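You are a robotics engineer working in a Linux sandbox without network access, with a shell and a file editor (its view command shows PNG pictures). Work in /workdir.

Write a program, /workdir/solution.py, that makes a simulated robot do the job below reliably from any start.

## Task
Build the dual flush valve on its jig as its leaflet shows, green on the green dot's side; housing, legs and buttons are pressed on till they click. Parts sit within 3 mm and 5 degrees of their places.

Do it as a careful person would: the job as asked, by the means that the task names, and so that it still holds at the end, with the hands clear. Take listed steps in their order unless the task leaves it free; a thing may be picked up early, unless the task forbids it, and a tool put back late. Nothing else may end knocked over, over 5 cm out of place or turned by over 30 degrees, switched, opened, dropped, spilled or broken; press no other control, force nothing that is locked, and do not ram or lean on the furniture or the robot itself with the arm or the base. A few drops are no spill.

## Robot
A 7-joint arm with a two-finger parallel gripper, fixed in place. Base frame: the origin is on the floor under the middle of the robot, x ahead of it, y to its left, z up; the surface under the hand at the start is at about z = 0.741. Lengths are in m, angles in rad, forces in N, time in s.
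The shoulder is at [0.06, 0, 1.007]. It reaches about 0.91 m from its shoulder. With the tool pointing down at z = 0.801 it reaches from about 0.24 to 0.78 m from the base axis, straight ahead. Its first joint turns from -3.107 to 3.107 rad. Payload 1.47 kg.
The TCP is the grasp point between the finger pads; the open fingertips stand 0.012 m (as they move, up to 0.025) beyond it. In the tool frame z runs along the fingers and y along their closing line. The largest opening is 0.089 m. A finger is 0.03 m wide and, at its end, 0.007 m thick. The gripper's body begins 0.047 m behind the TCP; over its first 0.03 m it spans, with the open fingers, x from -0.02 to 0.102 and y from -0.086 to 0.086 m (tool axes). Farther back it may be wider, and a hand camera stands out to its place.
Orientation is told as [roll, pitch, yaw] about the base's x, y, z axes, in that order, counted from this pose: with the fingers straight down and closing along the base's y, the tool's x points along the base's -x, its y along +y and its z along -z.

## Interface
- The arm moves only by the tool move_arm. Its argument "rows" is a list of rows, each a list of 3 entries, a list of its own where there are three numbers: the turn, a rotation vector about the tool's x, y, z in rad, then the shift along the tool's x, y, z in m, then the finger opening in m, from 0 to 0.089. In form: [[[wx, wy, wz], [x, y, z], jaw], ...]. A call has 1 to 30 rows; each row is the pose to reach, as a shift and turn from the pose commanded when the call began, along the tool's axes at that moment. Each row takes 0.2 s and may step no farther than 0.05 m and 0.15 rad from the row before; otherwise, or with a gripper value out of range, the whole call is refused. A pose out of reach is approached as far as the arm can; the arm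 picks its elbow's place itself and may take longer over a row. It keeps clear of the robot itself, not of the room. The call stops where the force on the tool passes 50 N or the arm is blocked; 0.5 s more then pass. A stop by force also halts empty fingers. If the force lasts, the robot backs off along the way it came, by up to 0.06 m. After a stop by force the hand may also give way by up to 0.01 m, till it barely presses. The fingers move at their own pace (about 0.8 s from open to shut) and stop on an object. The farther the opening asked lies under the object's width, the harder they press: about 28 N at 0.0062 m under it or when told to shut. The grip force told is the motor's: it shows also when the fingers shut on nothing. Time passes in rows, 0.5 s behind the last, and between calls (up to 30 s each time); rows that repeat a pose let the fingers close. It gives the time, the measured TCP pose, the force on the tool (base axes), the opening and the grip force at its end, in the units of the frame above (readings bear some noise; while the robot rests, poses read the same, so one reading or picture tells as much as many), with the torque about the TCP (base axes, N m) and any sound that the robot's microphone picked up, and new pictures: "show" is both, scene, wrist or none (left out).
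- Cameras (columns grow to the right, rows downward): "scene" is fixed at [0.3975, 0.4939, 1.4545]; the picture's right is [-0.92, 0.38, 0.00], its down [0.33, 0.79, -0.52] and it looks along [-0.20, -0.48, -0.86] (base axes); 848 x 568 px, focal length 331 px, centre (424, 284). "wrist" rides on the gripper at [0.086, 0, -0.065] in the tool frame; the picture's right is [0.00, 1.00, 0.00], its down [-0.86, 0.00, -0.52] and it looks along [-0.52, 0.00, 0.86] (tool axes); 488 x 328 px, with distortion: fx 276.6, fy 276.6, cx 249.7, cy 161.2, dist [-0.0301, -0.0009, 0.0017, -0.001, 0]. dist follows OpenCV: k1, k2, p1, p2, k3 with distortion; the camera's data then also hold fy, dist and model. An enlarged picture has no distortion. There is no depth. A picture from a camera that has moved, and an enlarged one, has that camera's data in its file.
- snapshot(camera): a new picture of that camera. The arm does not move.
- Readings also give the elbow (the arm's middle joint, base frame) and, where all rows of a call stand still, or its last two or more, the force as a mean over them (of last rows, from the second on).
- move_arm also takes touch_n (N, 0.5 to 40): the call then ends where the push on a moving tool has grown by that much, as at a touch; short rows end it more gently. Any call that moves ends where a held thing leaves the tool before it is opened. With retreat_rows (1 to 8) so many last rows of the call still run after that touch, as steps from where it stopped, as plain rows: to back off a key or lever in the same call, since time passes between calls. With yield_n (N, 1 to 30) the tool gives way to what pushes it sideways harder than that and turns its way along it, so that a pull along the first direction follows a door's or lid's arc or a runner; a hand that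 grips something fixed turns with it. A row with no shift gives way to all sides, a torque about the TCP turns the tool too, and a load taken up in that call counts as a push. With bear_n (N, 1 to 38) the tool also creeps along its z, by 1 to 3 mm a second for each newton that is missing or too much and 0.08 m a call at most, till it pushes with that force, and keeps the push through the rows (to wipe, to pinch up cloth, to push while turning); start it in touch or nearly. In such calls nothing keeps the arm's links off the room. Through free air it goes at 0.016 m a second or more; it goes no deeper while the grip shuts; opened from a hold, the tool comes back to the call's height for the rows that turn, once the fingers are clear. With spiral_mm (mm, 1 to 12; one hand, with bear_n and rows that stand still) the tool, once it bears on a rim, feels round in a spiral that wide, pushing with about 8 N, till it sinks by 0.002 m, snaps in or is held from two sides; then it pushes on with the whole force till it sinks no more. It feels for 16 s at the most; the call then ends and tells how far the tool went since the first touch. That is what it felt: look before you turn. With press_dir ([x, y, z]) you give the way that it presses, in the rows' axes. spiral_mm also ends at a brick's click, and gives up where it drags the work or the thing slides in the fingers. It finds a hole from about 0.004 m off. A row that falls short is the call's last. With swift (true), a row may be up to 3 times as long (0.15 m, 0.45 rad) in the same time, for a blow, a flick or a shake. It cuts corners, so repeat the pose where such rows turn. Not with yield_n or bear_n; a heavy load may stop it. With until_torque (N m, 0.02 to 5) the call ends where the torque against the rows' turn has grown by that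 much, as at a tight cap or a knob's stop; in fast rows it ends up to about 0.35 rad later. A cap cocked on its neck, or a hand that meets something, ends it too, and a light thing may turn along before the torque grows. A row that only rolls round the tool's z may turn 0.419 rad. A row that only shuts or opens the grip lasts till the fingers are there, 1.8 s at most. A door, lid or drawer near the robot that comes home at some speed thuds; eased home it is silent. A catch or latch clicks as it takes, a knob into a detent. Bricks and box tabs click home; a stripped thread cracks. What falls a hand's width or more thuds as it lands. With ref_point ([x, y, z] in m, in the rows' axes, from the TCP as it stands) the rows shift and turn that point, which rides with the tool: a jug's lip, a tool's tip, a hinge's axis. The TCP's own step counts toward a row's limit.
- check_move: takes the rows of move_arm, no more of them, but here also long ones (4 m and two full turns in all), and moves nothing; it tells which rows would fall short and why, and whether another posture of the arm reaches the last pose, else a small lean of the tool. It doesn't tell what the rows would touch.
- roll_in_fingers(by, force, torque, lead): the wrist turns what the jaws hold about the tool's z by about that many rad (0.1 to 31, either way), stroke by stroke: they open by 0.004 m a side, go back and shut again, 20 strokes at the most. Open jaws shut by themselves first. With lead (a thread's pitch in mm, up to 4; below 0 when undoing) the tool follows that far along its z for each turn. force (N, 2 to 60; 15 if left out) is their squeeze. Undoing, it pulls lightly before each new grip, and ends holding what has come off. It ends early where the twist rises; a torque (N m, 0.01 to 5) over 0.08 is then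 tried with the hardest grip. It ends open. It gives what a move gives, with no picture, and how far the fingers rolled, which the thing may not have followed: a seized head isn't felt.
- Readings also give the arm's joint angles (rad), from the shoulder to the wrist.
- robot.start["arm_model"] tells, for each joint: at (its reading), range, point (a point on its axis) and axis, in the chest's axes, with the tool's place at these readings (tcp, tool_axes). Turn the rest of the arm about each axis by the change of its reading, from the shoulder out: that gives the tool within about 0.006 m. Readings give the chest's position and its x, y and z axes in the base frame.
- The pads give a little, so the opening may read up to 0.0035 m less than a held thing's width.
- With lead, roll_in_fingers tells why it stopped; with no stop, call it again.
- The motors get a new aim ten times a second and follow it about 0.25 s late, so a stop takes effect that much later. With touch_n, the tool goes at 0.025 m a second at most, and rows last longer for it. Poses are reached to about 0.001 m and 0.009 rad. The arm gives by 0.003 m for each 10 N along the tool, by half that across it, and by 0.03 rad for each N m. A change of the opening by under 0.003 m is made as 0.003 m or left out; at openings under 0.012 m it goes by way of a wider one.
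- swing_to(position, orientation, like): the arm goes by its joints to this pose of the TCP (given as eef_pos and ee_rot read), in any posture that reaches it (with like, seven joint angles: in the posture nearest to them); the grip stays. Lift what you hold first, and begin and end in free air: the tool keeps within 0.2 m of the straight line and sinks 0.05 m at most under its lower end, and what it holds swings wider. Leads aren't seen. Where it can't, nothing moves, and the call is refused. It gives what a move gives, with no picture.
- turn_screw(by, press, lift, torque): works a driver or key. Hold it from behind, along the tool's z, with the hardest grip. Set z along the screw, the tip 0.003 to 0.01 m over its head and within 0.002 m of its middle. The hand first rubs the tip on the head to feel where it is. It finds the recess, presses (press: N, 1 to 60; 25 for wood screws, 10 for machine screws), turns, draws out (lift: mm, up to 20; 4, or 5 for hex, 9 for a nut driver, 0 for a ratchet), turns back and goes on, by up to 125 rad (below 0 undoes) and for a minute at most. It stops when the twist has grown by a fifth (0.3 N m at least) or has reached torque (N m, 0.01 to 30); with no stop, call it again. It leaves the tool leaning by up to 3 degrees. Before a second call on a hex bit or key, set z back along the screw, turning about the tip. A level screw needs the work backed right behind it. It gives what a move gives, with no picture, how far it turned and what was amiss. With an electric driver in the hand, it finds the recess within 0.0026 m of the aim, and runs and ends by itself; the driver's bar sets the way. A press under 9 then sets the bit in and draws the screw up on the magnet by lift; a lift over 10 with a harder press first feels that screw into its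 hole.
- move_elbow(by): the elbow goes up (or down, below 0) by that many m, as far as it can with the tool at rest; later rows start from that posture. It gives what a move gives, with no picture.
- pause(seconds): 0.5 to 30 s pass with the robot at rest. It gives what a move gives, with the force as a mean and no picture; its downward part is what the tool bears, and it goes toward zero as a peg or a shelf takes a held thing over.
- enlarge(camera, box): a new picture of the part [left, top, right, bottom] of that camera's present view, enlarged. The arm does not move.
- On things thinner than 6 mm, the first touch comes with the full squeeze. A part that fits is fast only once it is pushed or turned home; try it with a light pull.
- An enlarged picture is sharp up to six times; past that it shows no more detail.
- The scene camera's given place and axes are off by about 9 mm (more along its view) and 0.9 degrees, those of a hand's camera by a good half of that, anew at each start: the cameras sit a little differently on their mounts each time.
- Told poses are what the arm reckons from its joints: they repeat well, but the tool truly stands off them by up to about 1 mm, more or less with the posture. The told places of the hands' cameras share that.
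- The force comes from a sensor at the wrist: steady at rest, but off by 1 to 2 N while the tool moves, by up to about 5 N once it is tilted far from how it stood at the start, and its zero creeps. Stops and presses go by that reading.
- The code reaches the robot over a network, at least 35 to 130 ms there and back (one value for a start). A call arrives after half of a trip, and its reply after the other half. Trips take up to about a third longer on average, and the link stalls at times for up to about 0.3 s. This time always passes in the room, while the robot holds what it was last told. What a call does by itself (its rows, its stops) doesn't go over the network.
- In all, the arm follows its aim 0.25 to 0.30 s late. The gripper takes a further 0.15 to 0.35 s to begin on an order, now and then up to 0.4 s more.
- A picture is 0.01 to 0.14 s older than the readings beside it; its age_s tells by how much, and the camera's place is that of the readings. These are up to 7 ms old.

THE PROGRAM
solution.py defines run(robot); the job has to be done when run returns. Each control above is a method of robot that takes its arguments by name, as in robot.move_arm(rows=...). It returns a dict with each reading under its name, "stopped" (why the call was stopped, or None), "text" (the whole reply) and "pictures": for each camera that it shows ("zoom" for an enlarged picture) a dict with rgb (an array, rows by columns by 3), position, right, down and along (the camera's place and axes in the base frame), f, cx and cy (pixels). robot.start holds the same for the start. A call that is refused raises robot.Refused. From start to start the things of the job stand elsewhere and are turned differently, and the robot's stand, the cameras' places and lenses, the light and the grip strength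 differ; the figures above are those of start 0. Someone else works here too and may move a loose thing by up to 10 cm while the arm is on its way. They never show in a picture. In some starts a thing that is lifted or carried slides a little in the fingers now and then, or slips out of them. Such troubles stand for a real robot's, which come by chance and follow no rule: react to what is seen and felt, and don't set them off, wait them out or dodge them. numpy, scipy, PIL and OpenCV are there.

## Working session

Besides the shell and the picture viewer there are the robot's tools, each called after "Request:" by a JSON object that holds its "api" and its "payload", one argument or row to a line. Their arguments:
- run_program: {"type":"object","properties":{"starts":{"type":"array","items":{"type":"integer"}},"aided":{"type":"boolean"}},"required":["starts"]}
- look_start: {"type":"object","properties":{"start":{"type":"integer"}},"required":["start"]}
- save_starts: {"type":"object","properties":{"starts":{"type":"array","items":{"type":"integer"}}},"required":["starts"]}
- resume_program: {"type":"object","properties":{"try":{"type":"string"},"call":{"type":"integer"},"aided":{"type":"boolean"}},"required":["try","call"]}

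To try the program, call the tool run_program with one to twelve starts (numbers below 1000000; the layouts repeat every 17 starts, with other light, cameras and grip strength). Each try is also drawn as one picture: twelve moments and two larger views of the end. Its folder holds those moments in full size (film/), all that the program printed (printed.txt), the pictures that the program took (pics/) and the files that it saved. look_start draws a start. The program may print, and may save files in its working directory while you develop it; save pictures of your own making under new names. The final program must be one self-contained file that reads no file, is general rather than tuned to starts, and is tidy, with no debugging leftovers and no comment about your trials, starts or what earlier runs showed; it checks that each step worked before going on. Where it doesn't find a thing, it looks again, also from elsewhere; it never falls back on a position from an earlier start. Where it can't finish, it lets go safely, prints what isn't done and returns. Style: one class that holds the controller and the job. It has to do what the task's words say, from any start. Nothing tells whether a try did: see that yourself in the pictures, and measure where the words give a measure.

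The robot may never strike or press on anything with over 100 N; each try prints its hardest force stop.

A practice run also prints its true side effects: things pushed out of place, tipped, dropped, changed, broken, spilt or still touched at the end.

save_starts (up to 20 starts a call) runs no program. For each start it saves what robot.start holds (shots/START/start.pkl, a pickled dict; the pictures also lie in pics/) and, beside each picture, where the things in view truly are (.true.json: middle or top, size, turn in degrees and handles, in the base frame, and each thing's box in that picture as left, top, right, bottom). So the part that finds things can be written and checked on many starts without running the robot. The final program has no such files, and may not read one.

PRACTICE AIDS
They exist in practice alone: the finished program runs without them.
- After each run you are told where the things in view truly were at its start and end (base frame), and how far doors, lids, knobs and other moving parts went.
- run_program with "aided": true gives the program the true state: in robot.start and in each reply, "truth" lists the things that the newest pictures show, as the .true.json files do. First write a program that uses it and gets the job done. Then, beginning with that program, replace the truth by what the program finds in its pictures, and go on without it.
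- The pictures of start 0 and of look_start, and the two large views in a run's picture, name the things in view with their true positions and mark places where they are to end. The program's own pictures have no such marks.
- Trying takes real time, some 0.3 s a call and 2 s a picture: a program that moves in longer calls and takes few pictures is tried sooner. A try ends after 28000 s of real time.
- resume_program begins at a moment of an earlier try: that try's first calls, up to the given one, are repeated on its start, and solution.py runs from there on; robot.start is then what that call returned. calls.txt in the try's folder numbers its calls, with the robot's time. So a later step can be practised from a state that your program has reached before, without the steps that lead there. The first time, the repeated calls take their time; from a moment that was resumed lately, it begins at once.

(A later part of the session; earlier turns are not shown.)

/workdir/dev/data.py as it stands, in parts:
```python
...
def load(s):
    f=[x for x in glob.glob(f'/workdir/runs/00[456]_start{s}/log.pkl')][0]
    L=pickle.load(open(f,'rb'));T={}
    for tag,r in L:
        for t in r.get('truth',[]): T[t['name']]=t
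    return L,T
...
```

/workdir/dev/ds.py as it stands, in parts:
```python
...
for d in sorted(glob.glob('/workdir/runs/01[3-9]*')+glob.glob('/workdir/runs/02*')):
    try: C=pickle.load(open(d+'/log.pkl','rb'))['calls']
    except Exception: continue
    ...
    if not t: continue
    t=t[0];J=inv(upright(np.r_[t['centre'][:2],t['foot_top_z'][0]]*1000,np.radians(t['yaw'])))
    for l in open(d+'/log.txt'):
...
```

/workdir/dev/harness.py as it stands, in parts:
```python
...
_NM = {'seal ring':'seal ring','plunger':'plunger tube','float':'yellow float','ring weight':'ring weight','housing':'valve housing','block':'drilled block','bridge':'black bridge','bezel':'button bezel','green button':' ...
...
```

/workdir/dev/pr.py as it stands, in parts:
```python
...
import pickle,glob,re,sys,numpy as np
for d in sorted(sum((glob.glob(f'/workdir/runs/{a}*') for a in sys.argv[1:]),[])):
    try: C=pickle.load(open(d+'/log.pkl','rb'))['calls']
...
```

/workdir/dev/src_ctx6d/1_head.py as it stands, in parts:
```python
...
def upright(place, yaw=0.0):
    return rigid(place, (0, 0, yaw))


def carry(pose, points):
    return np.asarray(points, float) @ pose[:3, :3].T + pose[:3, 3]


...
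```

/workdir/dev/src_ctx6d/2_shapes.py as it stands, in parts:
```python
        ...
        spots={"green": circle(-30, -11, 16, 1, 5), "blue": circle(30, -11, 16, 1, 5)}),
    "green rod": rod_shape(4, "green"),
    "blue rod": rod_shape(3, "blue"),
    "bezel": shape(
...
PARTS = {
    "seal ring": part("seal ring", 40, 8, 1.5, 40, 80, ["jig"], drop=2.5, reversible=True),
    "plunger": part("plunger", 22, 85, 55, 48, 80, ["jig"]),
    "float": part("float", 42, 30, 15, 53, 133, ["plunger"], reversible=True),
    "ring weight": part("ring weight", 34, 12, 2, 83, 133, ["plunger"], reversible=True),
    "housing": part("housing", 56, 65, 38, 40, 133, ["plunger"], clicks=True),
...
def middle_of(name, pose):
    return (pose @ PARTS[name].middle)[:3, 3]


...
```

Request:
{"api": "run_program", "payload": {
  "starts": [112,113,114,115,116,117,118,119,120,121,122,123]
}}

```text
start 112: the program ran to its end; ended at 569 s after 321 calls; force stops 0; side effects: none; picture: runs/021_start112/film.png
truly, at the start (base frame, m): seal ring middle [0.45, 0.293, 0.745], turned -172.0 degrees; plunger tube middle [0.237, 0.488, 0.783], turned 115.0 degrees; yellow float middle [0.207, 0.374, 0.756], turned 141.0 degrees; ring weight middle [0.203, 0.549, 0.747], turned -6.0 degrees; black bridge middle [0.314, 0.261, 0.749], turned -53.0 degrees; green push rod middle [0.584, 0.29, 0.782], turned -87.0 degrees; blue push rod middle [0.587, 0.244, 0.782], turned -87.0 degrees; button bezel middle [0.36, 0.128, 0.747], turned -61.0 degrees; valve housing middle [0.066, 0.546, 0.773], turned 110.0 degrees; bridge leg middle [0.579, 0.381, 0.809], turned -87.0 degrees; bridge leg middle [0.582, 0.336, 0.809], turned -87.0 degrees; large flush button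 middle [0.454, 0.121, 0.753], turned 8.0 degrees; small flush button middle [0.416, 0.198, 0.753], turned -34.0 degrees; valve base middle [0.352, 0.392, 0.781], turned -50.0 degrees; bench vice screw bar middle [0.625, 0.412, 0.907], turned to 0.0 degrees (shut 0.0, open 200.0); leaflet middle [0.386, 0.645, 0.873], turned -50.0 degrees
truly, at the end (base frame, m): plunger tube middle [0.352, 0.392, 0.831], turned 78.0 degrees; black bridge middle [0.352, 0.393, 0.894], turned -50.0 degrees; button bezel middle [0.352, 0.394, 0.908], turned -49.0 degrees; valve housing middle [0.352, 0.392, 0.813], turned 56.0 degrees; bridge leg middle [0.324, 0.425, 0.844], turned 160.0 degrees; bridge leg middle [0.379, 0.359, 0.844], turned -79.0 degrees; large flush button middle [0.34, 0.406, 0.921], turned 31.0 degrees; small flush button middle [0.363, 0.38, 0.921], turned 154.0 degrees; valve base middle [0.352, 0.392, 0.781], turned -50.0 degrees; bench vice screw bar middle [0.625, 0.412, 0.907], turned to 0.0 degrees (shut 0.0, open 200.0); leaflet middle [0.386, 0.645, 0.873], turned -50.0 degrees; bench vice jaw middle [0.683, 0.46, 0.931], slid to 0.0 (shut 0.0, open 0.08); drilled block middle [0.583, 0.313, 0.752], turned -87.0 degrees
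truly, parts that move: bench vice screw bar turns from 0 (shut) to 200 (open) degrees: 0 at the start, 0 to 0 on the way, 0 at the end; bench vice jaw slides from 0 (shut) to 80 (open) mm: 0 at the start, 0 to 0 on the way, 0 at the end; brown spares box right front ear turns from 90 (shut) to 0 (open) degrees: -0 at the start, -0 to -0 on the way, -0 at the end; brown spares box right side turns from 90 (shut) to 0 (open) degrees: -0 at the start, -0 to -0 on the way, -0 at the end; brown spares box front wall turns from 90 (shut) to 0 (open) degrees: -0 at the start, -0 to -0 on the way, -0 at the end
The valve is built.

start 113: the program ran to its end; ended at 618 s after 339 calls; force stops 0; side effects: none; picture: runs/021_start113/film.png
truly, at the start (base frame, m): seal ring middle [0.342, 0.58, 0.738], turned 173.0 degrees; plunger tube middle [0.24, 0.497, 0.777], turned 132.0 degrees; yellow float middle [0.139, 0.512, 0.749], turned -35.0 degrees; ring weight middle [0.262, 0.405, 0.74], turned 140.0 degrees; black bridge middle [0.58, 0.087, 0.742], turned 159.0 degrees; green push rod middle [0.58, 0.285, 0.775], turned -73.0 degrees; blue push rod middle [0.593, 0.241, 0.775], turned -73.0 degrees; button bezel middle [0.373, 0.304, 0.74], turned 120.0 degrees; valve housing middle [0.195, 0.681, 0.766], turned 171.0 degrees; bridge leg middle [0.553, 0.373, 0.802], turned -73.0 degrees; bridge leg middle [0.566, 0.329, 0.802], turned -73.0 degrees; large flush button middle [0.47, 0.286, 0.746], turned -82.0 degrees; small flush button middle [0.767, 0.375, 0.746], turned 52.0 degrees; valve base middle [0.439, 0.449, 0.774], turned -50.0 degrees; leaflet middle [0.511, 0.679, 0.867], turned -52.0 degrees
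truly, at the end (base frame, m): plunger tube middle [0.44, 0.449, 0.825], turned 102.0 degrees; black bridge middle [0.44, 0.449, 0.887], turned -50.0 degrees; button bezel middle [0.439, 0.451, 0.902], turned -51.0 degrees; valve housing middle [0.439, 0.449, 0.807], turned 127.0 degrees; bridge leg middle [0.412, 0.482, 0.837], turned 115.0 degrees; bridge leg middle [0.467, 0.416, 0.837], turned -65.0 degrees; large flush button middle [0.429, 0.463, 0.914], turned 107.0 degrees; small flush button middle [0.451, 0.436, 0.914], turned -30.0 degrees; valve base middle [0.439, 0.449, 0.774], turned -50.0 degrees; bench vice screw bar middle [0.713, 0.469, 0.9], turned to 0.0 degrees (shut 0.0, open 200.0); leaflet middle [0.511, 0.679, 0.867], turned -52.0 degrees; drilled block middle [0.573, 0.307, 0.745], turned -73.0 degrees; bench vice jaw middle [0.77, 0.517, 0.924], slid to 0.0 (shut 0.0, open 0.08)
truly, parts that move: bench vice screw bar turns from 0 (shut) to 200 (open) degrees: 0 at the start, 0 to 0 on the way, 0 at the end; bench vice jaw slides from 0 (shut) to 80 (open) mm: 0 at the start, 0 to 0 on the way, 0 at the end; brown spares box right back ear turns from 90 (shut) to 0 (open) degrees: 0 at the start, 0 to 0 on the way, 0 at the end; brown spares box right front ear turns from 90 (shut) to 0 (open) degrees: -0 at the start, -0 to -0 on the way, -0 at the end; brown spares box right side turns from 90 (shut) to 0 (open) degrees: -0 at the start, -0 to -0 on the way, -0 at the end; brown spares box inner wall turns from 90 (shut) to 0 (open) degrees: 0 at the start, 0 to 0 on the way, 0 at the end
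the housing did not click
The valve is built.

start 114: the program ran to its end; ended at 634 s after 343 calls; force stops 0; side effects: none; picture: runs/021_start114/film.png
truly, at the start (base frame, m): seal ring middle [0.273, 0.529, 0.748], turned 65.0 degrees; plunger tube middle [0.282, 0.27, 0.787], turned -61.0 degrees; yellow float middle [0.183, 0.528, 0.759], turned 74.0 degrees; ring weight middle [0.199, 0.342, 0.75], turned 110.0 degrees; black bridge middle [0.776, 0.286, 0.752], turned -4.0 degrees; green push rod middle [0.552, 0.259, 0.786], turned -73.0 degrees; blue push rod middle [0.565, 0.215, 0.786], turned -73.0 degrees; button bezel middle [0.331, 0.198, 0.751], turned 41.0 degrees; valve housing middle [0.119, 0.425, 0.777], turned -163.0 degrees; bridge leg middle [0.526, 0.347, 0.812], turned -73.0 degrees; bridge leg middle [0.539, 0.303, 0.812], turned -73.0 degrees; large flush button middle [0.653, 0.4, 0.757], turned -26.0 degrees; small flush button middle [0.214, 0.411, 0.757], turned -110.0 degrees; valve base middle [0.373, 0.382, 0.784], turned -41.0 degrees; leaflet middle [0.391, 0.635, 0.877], turned -40.0 degrees; brown spares box right front ear middle [-0.046, 0.572, 0.746], turned to -0.0 degrees (shut 90.0, open 0.0)
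truly, at the end (base frame, m): black bridge middle [0.373, 0.383, 0.898], turned -41.0 degrees; button bezel middle [0.373, 0.384, 0.912], turned -40.0 degrees; valve housing middle [0.373, 0.382, 0.817], turned 171.0 degrees; bridge leg middle [0.341, 0.41, 0.848], turned 124.0 degrees; bridge leg middle [0.405, 0.354, 0.848], turned 124.0 degrees; large flush button middle [0.36, 0.396, 0.925], turned -146.0 degrees; small flush button middle [0.387, 0.373, 0.925], turned -125.0 degrees; valve base middle [0.373, 0.382, 0.784], turned -41.0 degrees; bench vice screw bar middle [0.64, 0.445, 0.91], turned to 0.0 degrees (shut 0.0, open 200.0); leaflet middle [0.391, 0.635, 0.877], turned -40.0 degrees; drilled block middle [0.545, 0.281, 0.756], turned -73.0 degrees; bench vice jaw middle [0.689, 0.502, 0.934], slid to 0.0 (shut 0.0, open 0.08)
truly, parts that move: brown spares box right front ear turns from 90 (shut) to 0 (open) degrees: -0 at the start, -0 to -0 on the way, -0 at the end; bench vice screw bar turns from 0 (shut) to 200 (open) degrees: 0 at the start, 0 to 0 on the way, 0 at the end; bench vice jaw slides from 0 (shut) to 80 (open) mm: 0 at the start, 0 to 0 on the way, 0 at the end; brown spares box right side turns from 90 (shut) to 0 (open) degrees: -0 at the start, -0 to -0 on the way, -0 at the end
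the seal ring is no longer where it was
The valve is built.

start 115: the program ran to its end; ended at 570 s after 321 calls; force stops 0; side effects: none; picture: runs/021_start115/film.png
truly, at the start (base frame, m): seal ring middle [0.155, 0.642, 0.737], turned 176.0 degrees; plunger tube middle [0.342, 0.646, 0.776], turned -12.0 degrees; yellow float middle [0.297, 0.385, 0.748], turned -78.0 degrees; ring weight middle [0.147, 0.489, 0.739], turned -86.0 degrees; black bridge middle [0.675, 0.481, 0.741], turned -22.0 degrees; green push rod middle [0.679, 0.369, 0.774], turned -41.0 degrees; blue push rod middle [0.714, 0.339, 0.774], turned -41.0 degrees; button bezel middle [0.585, 0.255, 0.739], turned -156.0 degrees; valve housing middle [0.258, 0.515, 0.765], turned -28.0 degrees; bridge leg middle [0.61, 0.43, 0.801], turned -41.0 degrees; bridge leg middle [0.644, 0.399, 0.801], turned -41.0 degrees; large flush button middle [0.455, 0.325, 0.745], turned 20.0 degrees; small flush button middle [0.327, 0.446, 0.745], turned 160.0 degrees; valve base middle [0.436, 0.493, 0.773], turned -39.0 degrees
truly, at the end (base frame, m): plunger tube middle [0.436, 0.494, 0.824], turned -35.0 degrees; black bridge middle [0.437, 0.494, 0.886], turned -39.0 degrees; button bezel middle [0.436, 0.495, 0.901], turned -39.0 degrees; valve housing middle [0.436, 0.493, 0.806], turned -50.0 degrees; bridge leg middle [0.403, 0.52, 0.836], turned -23.0 degrees; bridge leg middle [0.47, 0.466, 0.836], turned -53.0 degrees; large flush button middle [0.423, 0.505, 0.913], turned -142.0 degrees; small flush button middle [0.451, 0.483, 0.913], turned 47.0 degrees; valve base middle [0.436, 0.493, 0.773], turned -39.0 degrees; bench vice screw bar middle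 [0.701, 0.566, 0.899], turned to 0.0 degrees (shut 0.0, open 200.0); leaflet middle [0.446, 0.753, 0.866], turned -39.0 degrees; bench vice jaw middle [0.747, 0.625, 0.923], slid to 0.0 (shut 0.0, open 0.08); drilled block middle [0.662, 0.384, 0.744], turned -41.0 degrees
truly, parts that move: bench vice screw bar turns from 0 (shut) to 200 (open) degrees: 0 at the start, 0 to 0 on the way, 0 at the end; bench vice jaw slides from 0 (shut) to 80 (open) mm: 0 at the start, 0 to 0 on the way, 0 at the end; brown spares box right side turns from 90 (shut) to 0 (open) degrees: -0 at the start, -0 to -0 on the way, -0 at the end; brown spares box right back ear turns from 90 (shut) to 0 (open) degrees: 0 at the start, 0 to 0 on the way, 0 at the end; brown spares box right lid wing turns from 90 (shut) to 0 (open) degrees: 0 at the start, 0 to 0 on the way, 0 at the end
The valve is built.

start 116: the program ran to its end; ended at 598 s after 335 calls; force stops 0; side effects: none; picture: runs/021_start116/film.png
truly, at the start (base frame, m): seal ring middle [0.339, 0.282, 0.746], turned -93.0 degrees; plunger tube middle [0.177, 0.5, 0.785], turned 106.0 degrees; yellow float middle [0.249, 0.366, 0.757], turned 95.0 degrees; ring weight middle [0.216, 0.439, 0.748], turned -59.0 degrees; black bridge middle [0.612, 0.095, 0.75], turned 121.0 degrees; green push rod middle [0.563, 0.285, 0.784], turned -46.0 degrees; blue push rod middle [0.596, 0.252, 0.784], turned -46.0 degrees; button bezel middle [0.622, 0.386, 0.749], turned -54.0 degrees; valve housing middle [0.093, 0.57, 0.775], turned 119.0 degrees; bridge leg middle [0.499, 0.351, 0.81], turned -46.0 degrees; bridge leg middle [0.531, 0.318, 0.81], turned -46.0 degrees; large flush button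 middle [0.369, 0.222, 0.754], turned 77.0 degrees; small flush button middle [0.451, 0.152, 0.754], turned 110.0 degrees; brown spares box right front ear middle [0.0, 0.633, 0.744], turned to -0.0 degrees (shut 90.0, open 0.0); brown spares box right side middle [0.065, 0.698, 0.744], turned to -0.0 degrees (shut 90.0, open 0.0); valve base middle [0.405, 0.415, 0.782], turned -45.0 degrees
truly, at the end (base frame, m): plunger tube middle [0.405, 0.415, 0.833], turned 70.0 degrees; black bridge middle [0.406, 0.416, 0.895], turned -45.0 degrees; button bezel middle [0.405, 0.417, 0.91], turned -45.0 degrees; valve housing middle [0.405, 0.415, 0.815], turned 76.0 degrees; bridge leg middle [0.375, 0.445, 0.845], turned -44.0 degrees; bridge leg middle [0.436, 0.385, 0.845], turned -29.0 degrees; large flush button middle [0.393, 0.429, 0.922], turned -90.0 degrees; small flush button middle [0.418, 0.404, 0.922], turned -56.0 degrees; valve base middle [0.405, 0.415, 0.782], turned -45.0 degrees; bench vice screw bar middle [0.676, 0.46, 0.908], turned to 0.0 degrees (shut 0.0, open 200.0); leaflet middle [0.454, 0.635, 0.875], turned -48.0 degrees; drilled block middle [0.548, 0.302, 0.754], turned -45.0 degrees; bench vice jaw middle [0.729, 0.513, 0.932], slid to 0.0 (shut 0.0, open 0.08)
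truly, parts that move: brown spares box right front ear turns from 90 (shut) to 0 (open) degrees: -0 at the start, -0 to -0 on the way, -0 at the end; brown spares box right side turns from 90 (shut) to 0 (open) degrees: -0 at the start, -0 to -0 on the way, -0 at the end; bench vice screw bar turns from 0 (shut) to 200 (open) degrees: 0 at the start, 0 to 0 on the way, 0 at the end; bench vice jaw slides from 0 (shut) to 80 (open) mm: 0 at the start, 0 to 0 on the way, 0 at the end; brown spares box right back ear turns from 90 (shut) to 0 (open) degrees: 0 at the start, 0 to 0 on the way, 0 at the end
the blue button is no longer where it was
The valve is built.

start 117: the program ran to its end; ended at 544 s after 317 calls; force stops 0; side effects: none; picture: runs/021_start117/film.png
truly, at the start (base frame, m): seal ring middle [0.233, 0.664, 0.735], turned -41.0 degrees; plunger tube middle [0.248, 0.582, 0.773], turned 143.0 degrees; yellow float middle [0.148, 0.626, 0.746], turned 159.0 degrees; ring weight middle [0.115, 0.397, 0.737], turned 40.0 degrees; black bridge middle [0.254, 0.354, 0.739], turned 155.0 degrees; green push rod middle [0.516, 0.199, 0.772], turned -62.0 degrees; blue push rod middle [0.538, 0.158, 0.772], turned -62.0 degrees; button bezel middle [0.463, 0.126, 0.737], turned -47.0 degrees; valve housing middle [0.172, 0.516, 0.763], turned 59.0 degrees; bridge leg middle [0.473, 0.28, 0.799], turned -62.0 degrees; bridge leg middle [0.494, 0.239, 0.799], turned -62.0 degrees; large flush button middle [0.539, 0.369, 0.743], turned -21.0 degrees; small flush button middle [0.364, 0.196, 0.743], turned 19.0 degrees; valve base middle [0.38, 0.443, 0.771], turned -44.0 degrees; drilled block middle [0.505, 0.219,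 0.742], turned -62.0 degrees; bench vice screw bar middle [0.65, 0.491, 0.897], turned to 0.0 degrees (shut 0.0, open 200.0)
truly, at the end (base frame, m): plunger tube middle [0.379, 0.443, 0.821], turned 124.0 degrees; black bridge middle [0.38, 0.444, 0.884], turned -44.0 degrees; button bezel middle [0.379, 0.445, 0.898], turned -44.0 degrees; valve housing middle [0.38, 0.443, 0.803], turned 27.0 degrees; bridge leg middle [0.349, 0.473, 0.834], turned -44.0 degrees; bridge leg middle [0.41, 0.413, 0.834], turned -45.0 degrees; large flush button middle [0.367, 0.457, 0.911], turned -7.0 degrees; small flush button middle [0.393, 0.432, 0.911], turned 37.0 degrees; valve base middle [0.38, 0.443, 0.771], turned -44.0 degrees; bench vice screw bar middle [0.65, 0.491, 0.897], turned to 0.0 degrees (shut 0.0, open 200.0); leaflet middle [0.415, 0.701, 0.864], turned -44.0 degrees; bench vice jaw middle [0.702, 0.544, 0.921], slid to 0.0 (shut 0.0, open 0.08); drilled block middle [0.505, 0.219, 0.742], turned -62.0 degrees
truly, parts that move: bench vice screw bar turns from 0 (shut) to 200 (open) degrees: 0 at the start, 0 to 0 on the way, 0 at the end; bench vice jaw slides from 0 (shut) to 80 (open) mm: 0 at the start, 0 to 0 on the way, 0 at the end
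The valve is built.

start 118: the program ran to its end; ended at 613 s after 326 calls; force stops 0; side effects: none; picture: runs/021_start118/film.png
truly, at the start (base frame, m): seal ring middle [0.35, 0.185, 0.746], turned -52.0 degrees; plunger tube middle [0.051, 0.472, 0.784], turned -79.0 degrees; yellow float middle [0.306, 0.516, 0.757], turned 55.0 degrees; ring weight middle [0.296, 0.409, 0.748], turned -43.0 degrees; black bridge middle [0.697, 0.122, 0.75], turned 148.0 degrees; green push rod middle [0.635, 0.303, 0.783], turned -75.0 degrees; blue push rod middle [0.647, 0.259, 0.783], turned -75.0 degrees; button bezel middle [0.433, 0.141, 0.748], turned -156.0 degrees; valve housing middle [0.246, 0.314, 0.774], turned -23.0 degrees; bridge leg middle [0.611, 0.392, 0.81], turned -75.0 degrees; bridge leg middle [0.623, 0.347, 0.81], turned -75.0 degrees; large flush button middle [0.578, 0.084, 0.754], turned 74.0 degrees; small flush button middle [0.277, 0.2, 0.754], turned -55.0 degrees; valve base middle [0.402, 0.352, 0.782], turned -48.0 degrees; leaflet middle [0.448, 0.598, 0.874], turned -44.0 degrees; bench vice screw bar middle [0.675, 0.38, 0.908], turned to 0.0 degrees (shut 0.0, open 200.0)
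truly, at the end (base frame, m): plunger tube middle [0.402, 0.352, 0.832], turned -123.0 degrees; black bridge middle [0.402, 0.353, 0.895], turned -48.0 degrees; button bezel middle [0.402, 0.354, 0.909], turned -49.0 degrees; valve housing middle [0.402, 0.352, 0.814], turned -37.0 degrees; bridge leg middle [0.373, 0.384, 0.845], turned 27.0 degrees; bridge leg middle [0.43, 0.32, 0.845], turned -19.0 degrees; large flush button middle [0.39, 0.366, 0.922], turned 104.0 degrees; small flush button middle [0.414, 0.339, 0.922], turned -55.0 degrees; valve base middle [0.402, 0.352, 0.782], turned -48.0 degrees; bench vice screw bar middle [0.675, 0.38, 0.908], turned to 0.0 degrees (shut 0.0, open 200.0); leaflet middle [0.448, 0.598, 0.874], turned -44.0 degrees; bench vice jaw middle [0.731, 0.43, 0.932], slid to 0.0 (shut 0.0, open 0.08); drilled block middle [0.629, 0.325, 0.753], turned -75.0 degrees
truly, parts that move: bench vice screw bar turns from 0 (shut) to 200 (open) degrees: 0 at the start, 0 to 0 on the way, 0 at the end; bench vice jaw slides from 0 (shut) to 80 (open) mm: 0 at the start, 0 to 0 on the way, 0 at the end; brown spares box right front ear turns from 90 (shut) to 0 (open) degrees: -0 at the start, -0 to -0 on the way, -0 at the end; brown spares box right side turns from 90 (shut) to 0 (open) degrees: -0 at the start, -0 to -0 on the way, -0 at the end; brown spares box inner wall turns from 90 (shut) to 0 (open) degrees: 0 at the start, 0 to 0 on the way, 0 at the end; brown spares box right back ear turns from 90 (shut) to 0 (open) degrees: 0 at the start, 0 to 0 on the way, 0 at the end
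the float is no longer where it was
The valve is built.

start 119: the program ran to its end; ended at 857 s after 450 calls; force stops 0; side effects: none; picture: runs/021_start119/film.png
truly, at the start (base frame, m): seal ring middle [0.032, 0.496, 0.754], turned -77.0 degrees; plunger tube middle [0.208, 0.304, 0.792], turned 24.0 degrees; yellow float middle [0.149, 0.533, 0.765], turned -125.0 degrees; ring weight middle [0.194, 0.383, 0.756], turned -28.0 degrees; black bridge middle [0.666, 0.421, 0.758], turned -21.0 degrees; green push rod middle [0.53, 0.338, 0.791], turned -47.0 degrees; blue push rod middle [0.561, 0.305, 0.791], turned -47.0 degrees; button bezel middle [0.417, 0.298, 0.756], turned 146.0 degrees; valve housing middle [0.24, 0.585, 0.782], turned -54.0 degrees; bridge leg middle [0.467, 0.406, 0.818], turned -47.0 degrees; bridge leg middle [0.499, 0.372, 0.818], turned -47.0 degrees; large flush button middle [0.515, 0.506, 0.762], turned 168.0 degrees; small flush button middle [0.285, 0.365, 0.762], turned 104.0 degrees; drilled block middle [0.514, 0.355, 0.761], turned -47.0 degrees; valve insert middle [0.653, 0.098, 0.773], turned -41.0 degrees; flow meter middle [0.689, 0.14, 0.791], turned -41.0 degrees
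truly, at the end (base frame, m): black bridge middle [0.333, 0.459, 0.903], turned -41.0 degrees; button bezel middle [0.333, 0.459, 0.917], turned -41.0 degrees; valve housing middle [0.334, 0.458, 0.822], turned -72.0 degrees; bridge leg middle [0.301, 0.486, 0.853], turned -41.0 degrees; bridge leg middle [0.366, 0.43, 0.853], turned 145.0 degrees; large flush button middle [0.32, 0.471, 0.93], turned 95.0 degrees; small flush button middle [0.346, 0.447, 0.93], turned -142.0 degrees; valve base middle [0.334, 0.458, 0.79], turned -41.0 degrees; bench vice screw bar middle [0.601, 0.521, 0.916], turned to 0.0 degrees (shut 0.0, open 200.0); leaflet middle [0.35, 0.707, 0.882], turned -41.0 degrees; drilled block middle [0.514, 0.355, 0.761], turned -47.0 degrees; bench vice jaw middle [0.65, 0.578, 0.94], slid to 0.0 (shut 0.0, open 0.08)
truly, parts that move: bench vice screw bar turns from 0 (shut) to 200 (open) degrees: 0 at the start, 0 to 0 on the way, 0 at the end; bench vice jaw slides from 0 (shut) to 80 (open) mm: 0 at the start, 0 to 0 on the way, 0 at the end; brown spares box right front ear turns from 90 (shut) to 0 (open) degrees: -0 at the start, -0 to -0 on the way, -0 at the end; brown spares box right side turns from 90 (shut) to 0 (open) degrees: -0 at the start, -0 to -0 on the way, -0 at the end; brown spares box inner wall turns from 90 (shut) to 0 (open) degrees: 0 at the start, 0 to 0 on the way, 0 at the end; brown spares box right back ear turns from 90 (shut) to 0 (open) degrees: 0 at the start, 0 to 0 on the way, 0 at the end
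the ring weight slipped out of the fingers
the green button slipped out of the fingers
The valve is built.

start 120: the program ran to its end; ended at 630 s after 340 calls; force stops 0; side effects: none; picture: runs/021_start120/film.png
truly, at the start (base frame, m): seal ring middle [0.256, 0.439, 0.752], turned 172.0 degrees; plunger tube middle [0.098, 0.585, 0.791], turned 162.0 degrees; yellow float middle [0.216, 0.653, 0.763], turned 2.0 degrees; ring weight middle [0.396, 0.355, 0.754], turned -111.0 degrees; black bridge middle [0.488, 0.211, 0.756], turned 13.0 degrees; green push rod middle [0.607, 0.273, 0.79], turned -54.0 degrees; blue push rod middle [0.634, 0.235, 0.79], turned -54.0 degrees; button bezel middle [0.314, 0.311, 0.755], turned -13.0 degrees; valve housing middle [0.305, 0.568, 0.781], turned 33.0 degrees; bridge leg middle [0.554, 0.348, 0.816], turned -54.0 degrees; bridge leg middle [0.581, 0.31, 0.816], turned -54.0 degrees; large flush button middle [0.785, 0.343, 0.76], turned 123.0 degrees; small flush button middle [0.59, 0.402, 0.76], turned -73.0 degrees; valve base middle [0.452, 0.468, 0.788], turned -43.0 degrees; drilled block middle [0.594, 0.291, 0.76], turned -54.0 degrees
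truly, at the end (base frame, m): plunger tube middle [0.451, 0.468, 0.839], turned 123.0 degrees; black bridge middle [0.452, 0.469, 0.901], turned -43.0 degrees; button bezel middle [0.452, 0.47, 0.916], turned -44.0 degrees; valve housing middle [0.452, 0.468, 0.821], turned 9.0 degrees; bridge leg middle [0.42, 0.497, 0.851], turned -44.0 degrees; bridge leg middle [0.483, 0.438, 0.851], turned -43.0 degrees; large flush button middle [0.438, 0.482, 0.928], turned -156.0 degrees; small flush button middle [0.465, 0.456, 0.928], turned 112.0 degrees; valve base middle [0.452, 0.468, 0.788], turned -43.0 degrees; bench vice screw bar middle [0.721, 0.521, 0.914], turned to 0.0 degrees (shut 0.0, open 200.0); bench vice jaw middle [0.772, 0.575, 0.938], slid to 0.0 (shut 0.0, open 0.08); leaflet middle [0.451, 0.736, 0.881], turned -45.0 degrees; drilled block middle [0.594, 0.292, 0.76], turned -54.0 degrees
truly, parts that move: bench vice screw bar turns from 0 (shut) to 200 (open) degrees: 0 at the start, 0 to 0 on the way, 0 at the end; bench vice jaw slides from 0 (shut) to 80 (open) mm: 0 at the start, 0 to 0 on the way, 0 at the end; brown spares box right front ear turns from 90 (shut) to 0 (open) degrees: -0 at the start, -0 to -0 on the way, -0 at the end; brown spares box right side turns from 90 (shut) to 0 (open) degrees: -0 at the start, -0 to -0 on the way, -0 at the end; brown spares box wall top turns from 90 (shut) to 0 (open) degrees: -0 at the start, -0 to -0 on the way, -0 at the end; brown spares box right back ear turns from 90 (shut) to 0 (open) degrees: 0 at the start, 0 to 0 on the way, 0 at the end
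the seal ring is no longer where it was
The valve is built.

start 121: the program ran to its end; ended at 590 s after 325 calls; force stops 0; side effects: none; picture: runs/021_start121/film.png
truly, at the start (base frame, m): seal ring middle [0.204, 0.457, 0.752], turned -168.0 degrees; plunger tube middle [0.341, 0.632, 0.791], turned -173.0 degrees; yellow float middle [0.292, 0.536, 0.763], turned 168.0 degrees; ring weight middle [0.398, 0.289, 0.754], turned 7.0 degrees; black bridge middle [0.683, 0.437, 0.756], turned 146.0 degrees; green push rod middle [0.634, 0.309, 0.79], turned -43.0 degrees; blue push rod middle [0.667, 0.278, 0.79], turned -43.0 degrees; button bezel middle [0.324, 0.397, 0.755], turned -29.0 degrees; valve housing middle [0.217, 0.682, 0.781], turned -28.0 degrees; bridge leg middle [0.567, 0.372, 0.816], turned -43.0 degrees; bridge leg middle [0.6, 0.341, 0.816], turned -43.0 degrees; large flush button middle [0.536, 0.219, 0.76], turned 53.0 degrees; small flush button middle [0.332, 0.314, 0.76], turned 109.0 degrees; valve base middle [0.429, 0.488, 0.788], turned -41.0 degrees; leaflet middle [0.474, 0.711, 0.881], turned -39.0 degrees
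truly, at the end (base frame, m): black bridge middle [0.429, 0.488, 0.901], turned -42.0 degrees; button bezel middle [0.428, 0.489, 0.916], turned -41.0 degrees; valve housing middle [0.429, 0.488, 0.821], turned -54.0 degrees; bridge leg middle [0.462, 0.459, 0.851], turned -26.0 degrees; large flush button middle [0.416, 0.5, 0.928], turned 80.0 degrees; small flush button middle [0.443, 0.476, 0.928], turned 114.0 degrees; valve base middle [0.429, 0.488, 0.788], turned -41.0 degrees; leaflet middle [0.474, 0.711, 0.881], turned -39.0 degrees
truly, parts that move: bench vice screw bar turns from 0 (shut) to 200 (open) degrees: 0 at the start, 0 to 0 on the way, 0 at the end; bench vice jaw slides from 0 (shut) to 80 (open) mm: 0 at the start, 0 to 0 on the way, 0 at the end; brown spares box right front ear turns from 90 (shut) to 0 (open) degrees: -0 at the start, -0 to -0 on the way, -0 at the end; brown spares box right side turns from 90 (shut) to 0 (open) degrees: -0 at the start, -0 to -0 on the way, -0 at the end; brown spares box right back ear turns from 90 (shut) to 0 (open) degrees: 0 at the start, 0 to 0 on the way, 0 at the end
the blue button is no longer where it was
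The valve is built.

start 122: the program ran to its end; ended at 1147 s after 613 calls; force stops 0; side effects: none; picture: runs/021_start122/film.png
truly, at the start (base frame, m): seal ring middle [0.247, 0.532, 0.751], turned -172.0 degrees; plunger tube middle [0.32, 0.587, 0.79], turned 121.0 degrees; yellow float middle [0.165, 0.481, 0.762], turned -19.0 degrees; ring weight middle [0.326, 0.351, 0.753], turned 152.0 degrees; black bridge middle [0.291, 0.264, 0.755], turned 147.0 degrees; green push rod middle [0.637, 0.367, 0.789], turned -44.0 degrees; blue push rod middle [0.67, 0.335, 0.789], turned -44.0 degrees; button bezel middle [0.49, 0.237, 0.754], turned -161.0 degrees; valve housing middle [0.138, 0.63, 0.78], turned -26.0 degrees; bridge leg middle [0.57, 0.43, 0.815], turned -44.0 degrees; bridge leg middle [0.603, 0.399, 0.815], turned -44.0 degrees; large flush button middle [0.381, 0.28, 0.76], turned -120.0 degrees; small flush button middle [0.493, 0.147, 0.76], turned 113.0 degrees
truly, at the end (base frame, m): plunger tube middle [0.419, 0.422, 0.838], turned 101.0 degrees; black bridge middle [0.42, 0.423, 0.901], turned -49.0 degrees; button bezel middle [0.42, 0.424, 0.915], turned -48.0 degrees; valve housing middle [0.419, 0.423, 0.82], turned -72.0 degrees; bridge leg middle [0.391, 0.455, 0.851], turned -49.0 degrees; bridge leg middle [0.447, 0.39, 0.851], turned -34.0 degrees; large flush button middle [0.408, 0.437, 0.928], turned 147.0 degrees; small flush button middle [0.432, 0.41, 0.928], turned -48.0 degrees; valve base middle [0.419, 0.423, 0.787], turned -49.0 degrees; bench vice screw bar middle [0.692, 0.448, 0.914], turned to 0.0 degrees (shut 0.0, open 200.0); leaflet middle [0.439, 0.68, 0.88], turned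 -47.0 degrees; drilled block middle [0.62, 0.383, 0.759], turned -44.0 degrees; bench vice jaw middle [0.749, 0.497, 0.937], slid to 0.0 (shut 0.0, open 0.08)
truly, parts that move: bench vice screw bar turns from 0 (shut) to 200 (open) degrees: 0 at the start, 0 to 0 on the way, 0 at the end; bench vice jaw slides from 0 (shut) to 80 (open) mm: 0 at the start, 0 to 0 on the way, 0 at the end; brown spares box right side turns from 90 (shut) to 0 (open) degrees: -0 at the start, -0 to -0 on the way, -0 at the end; brown spares box right front ear turns from 90 (shut) to 0 (open) degrees: -0 at the start, -0 to -0 on the way, -0 at the end; brown spares box inner wall turns from 90 (shut) to 0 (open) degrees: 0 at the start, 0 to 0 on the way, 0 at the end
the bridge slipped out of the fingers
the bridge is no longer where it was
the bezel slipped out of the fingers
the green button slipped out of the fingers
the green button slipped out of the fingers
The valve is built.

start 123: the program ran to its end; ended at 635 s after 342 calls; force stops 0; side effects: none; picture: runs/021_start123/film.png
truly, at the start (base frame, m): seal ring middle [0.136, 0.359, 0.753], turned 134.0 degrees; plunger tube middle [0.237, 0.467, 0.791], turned -84.0 degrees; yellow float middle [0.17, 0.602, 0.764], turned -60.0 degrees; ring weight middle [0.062, 0.571, 0.755], turned 141.0 degrees; black bridge middle [0.459, 0.186, 0.757], turned -163.0 degrees; green push rod middle [0.596, 0.286, 0.79], turned -39.0 degrees; blue push rod middle [0.632, 0.257, 0.79], turned -39.0 degrees; button bezel middle [0.283, 0.244, 0.755], turned -86.0 degrees; valve housing middle [0.099, 0.435, 0.781], turned 60.0 degrees; bridge leg middle [0.524, 0.344, 0.817], turned -39.0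 degrees; bridge leg middle [0.56, 0.315, 0.817], turned -39.0 degrees; large flush button middle [0.474, 0.08, 0.761], turned 125.0 degrees; small flush button middle [0.593, 0.466, 0.761], turned 135.0 degrees; valve base middle [0.373, 0.385, 0.789], turned -43.0 degrees; leaflet middle [0.364, 0.646, 0.881], turned -42.0 degrees; brown spares box right front ear middle [-0.04, 0.587, 0.75], turned to -0.0 degrees (shut 90.0, open 0.0)
truly, at the end (base frame, m): plunger tube middle [0.373, 0.385, 0.839], turned -102.0 degrees; black bridge middle [0.373, 0.385, 0.902], turned -43.0 degrees; button bezel middle [0.371, 0.385, 0.916], turned -42.0 degrees; valve housing middle [0.373, 0.385, 0.821], turned 16.0 degrees; bridge leg middle [0.342, 0.414, 0.852], turned 153.0 degrees; bridge leg middle [0.405, 0.356, 0.852], turned 152.0 degrees; large flush button middle [0.357, 0.396, 0.929], turned 155.0 degrees; small flush button middle [0.385, 0.373, 0.929], turned -148.0 degrees; valve base middle [0.373, 0.385, 0.789], turned -43.0 degrees; bench vice screw bar middle [0.642, 0.441, 0.915], turned to 0.0 degrees (shut 0.0, open 200.0); leaflet middle [0.364, 0.646, 0.881], turned -42.0 degrees; bench vice jaw middle [0.693, 0.496, 0.939], slid to 0.0 (shut 0.0, open 0.08); drilled block middle [0.578, 0.3, 0.76], turned -39.0 degrees
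truly, parts that move: brown spares box right front ear turns from 90 (shut) to 0 (open) degrees: -0 at the start, -0 to -0 on the way, -0 at the end; brown spares box right side turns from 90 (shut) to 0 (open) degrees: -0 at the start, -0 to -0 on the way, -0 at the end; bench vice screw bar turns from 0 (shut) to 200 (open) degrees: 0 at the start, 0 to 0 on the way, 0 at the end; bench vice jaw slides from 0 (shut) to 80 (open) mm: 0 at the start, 0 to 0 on the way, 0 at the end; brown spares box right back ear turns from 90 (shut) to 0 (open) degrees: 0 at the start, 0 to 0 on the way, 0 at the end; brown spares box right lid wing turns from 90 (shut) to 0 (open) degrees: 0 at the start, 0 to 0 on the way, 0 at the end
the blue button does not seem to sit right
The valve is built.
```

```bash
cd /workdir/dev; cat > dr.py <<'E'
# true offsets (jig frame) of the top parts at each seat check, and the error of the measurement
import sys,glob,pickle,os,re,core
from core import *
K=['bridge','green rod','blue rod','bezel','green button','blue button'];A={}
for d in sorted(sum((glob.glob(f'/workdir/runs/{a}*') for a in sys.argv[1:]),[])):
    P=pickle.load(open(d+'/log.pkl','rb'));C=P['calls']
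    def tr(n,name): return [np.array(t['centre'])*1e3 for t in C[n][2].get('truth') or [] if t['name']==name]
    b=[t for c in C for t in c[2].get('truth') or [] if t['name']=='valve base'][0]
    legs=[np.mean(tr(n,'bridge leg'),0) for n in range(len(C)) if len(tr(n,'bridge leg'))==2][-1]
    jig=upright(np.r_[(np.array(b['centre'][:2])*1e3+2*legs[:2])/3,b['foot_top_z'][0]*1e3],np.radians(b['yaw']));seen={}
    for f in P['fits']:
        n=f['name'];J=dict(f['others']).get('jig')
        if n not in K or J is None or len(f['views'])>1: continue
        m=carry(inv(J),middle_of(n,f['pose']))-middle_of(n,PARTS[n].seat);t=tr(f['n'],core._NM[n])
        if norm(m)>6 or not t or f['support']<.5: continue
        e=carry(inv(jig),t[0])-middle_of(n,PARTS[n].seat);seen[n]=seen.get(n,0)+1
        A.setdefault((K.index(n),n,seen[n]),[]).append(np.r_[e[:2],(m-e)[:2]])
    A.setdefault((9,'jig',0),[]).append(np.r_[0,0,carry(inv(jig),J[:3,3])[:2]])
for k,v in sorted(A.items()):
    if len(v)>3: v=np.array(v);print(k[1:],len(v),'true',v.mean(0)[:2].round(1),v.std(0)[:2].round(1),'max %.1f'%norm(v[:,:2],axis=1).max(),'| meas err',v.mean(0)[2:].round(1),v.std(0)[2:].round(1),'max %.1f'%norm(v[:,2:],axis=1).max())
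E
python3 dr.py 017 019 020
```

```text
('bridge', 1) 15 true [-0.1  0.2] [0.6 0.4] max 1.2 | meas err [ 0.2 -0.1] [0.5 0.4] max 1.1
('bridge', 2) 15 true [-0.1  0.2] [0.6 0.4] max 1.2 | meas err [ 0.2 -0. ] [0.5 0.4] max 1.2
('bridge', 3) 15 true [-0.3  0.4] [0.5 0.6] max 1.7 | meas err [ 0.1 -0.2] [0.5 0.5] max 1.6
('bridge', 4) 15 true [-0.4  0.5] [0.6 0.4] max 1.3 | meas err [ 0.2 -0.1] [0.3 0.4] max 1.0
('green rod', 1) 15 true [-0.3  0.2] [0.8 0.7] max 1.7 | meas err [ 0.3 -0.1] [0.4 0.3] max 1.0
('blue rod', 1) 15 true [-0.3  0.1] [0.7 0.6] max 1.8 | meas err [ 0.1 -0. ] [0.7 0.5] max 1.6
('bezel', 1) 15 true [-0.9  0.3] [0.6 0.8] max 2.1 | meas err [0.6 0.2] [0.5 0.4] max 1.4
('bezel', 2) 14 true [-0.9  0.3] [0.7 0.8] max 2.2 | meas err [0.7 0. ] [0.4 0.4] max 1.6
('bezel', 3) 12 true [-1.2  1. ] [0.5 0.6] max 2.1 | meas err [ 0.5 -0.3] [0.4 0.3] max 1.0
('green button', 1) 14 true [-0.4  0.7] [0.4 0.6] max 1.9 | meas err [ 1.1 -0.1] [0.6 0.5] max 2.2
('green button', 2) 13 true [-0.4  1. ] [0.5 0.4] max 1.9 | meas err [ 0.1 -0.2] [0.5 0.5] max 1.2
('blue button', 1) 14 true [-0.4  1.1] [0.8 0.8] max 2.7 | meas err [-0.7  0. ] [0.7 0.5] max 1.6
('blue button', 2) 14 true [-0.4  0.9] [0.7 0.7] max 2.4 | meas err [0.2 0. ] [0.4 0.4] max 1.0
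('jig', 0) 15 true [0. 0.] [0. 0.] max 0.0 | meas err [-0.2  0.1] [0.4 0.5] max 1.2
```

```bash
cd /workdir && wc -l src/*.py && ls dev
```

```text
   94 src/1_head.py
  231 src/2_shapes.py
  491 src/3_vision.py
  929 src/4_job.py
 1745 total
a.png
b.png
bad.py
build.py
c.png
cal.pkl
chk.py
core.py
data.py
dr.py
drops.py
ds.py
ed.py
ev.py
exp1.py
exp2.py
exp3.py
exp4.py
explore1.py
explore2.py
fin.py
h6.pkl
harness.py
leaf.png
lg.sh
m0.png
m1.png
m2.png
m3.png
meas.py
meas2.py
mock.py
mont.py
o0.txt
o1
o1.txt
o2
poses0.pkl
poses1.pkl
pr.py
pv.py
roll.py
sm.py
solution_018.py
solution_021.py
src_ctx2
src_ctx4a
src_ctx5a
src_ctx6a
src_ctx6b
src_ctx6c
src_ctx6d
t1.py
t10.py
t11.py
t12.py
t13.py
t14.py
t15.py
t16.py
t17.py
t18.py
t19.py
t2.py
t20.py
t21.py
t22.py
t23.py
t24.py
t25.py
t26.py
t27.py
t28.py
t29.py
t3.py
t30.py
t31.py
t32.py
t33.py
t34.py
t4.py
t5.py
t6.py
t7.py
t8.py
t9.py
tab.py
v.py
w0.pkl
w1.pkl
w10.pkl
w11.pkl
w12.pkl
w13.pkl
w14.pkl
w15.pkl
w16.pkl
w2.pkl
w3.pkl
w4.pkl
w5.pkl
w6.pkl
w7.pkl
w8.pkl
w9.pkl
```

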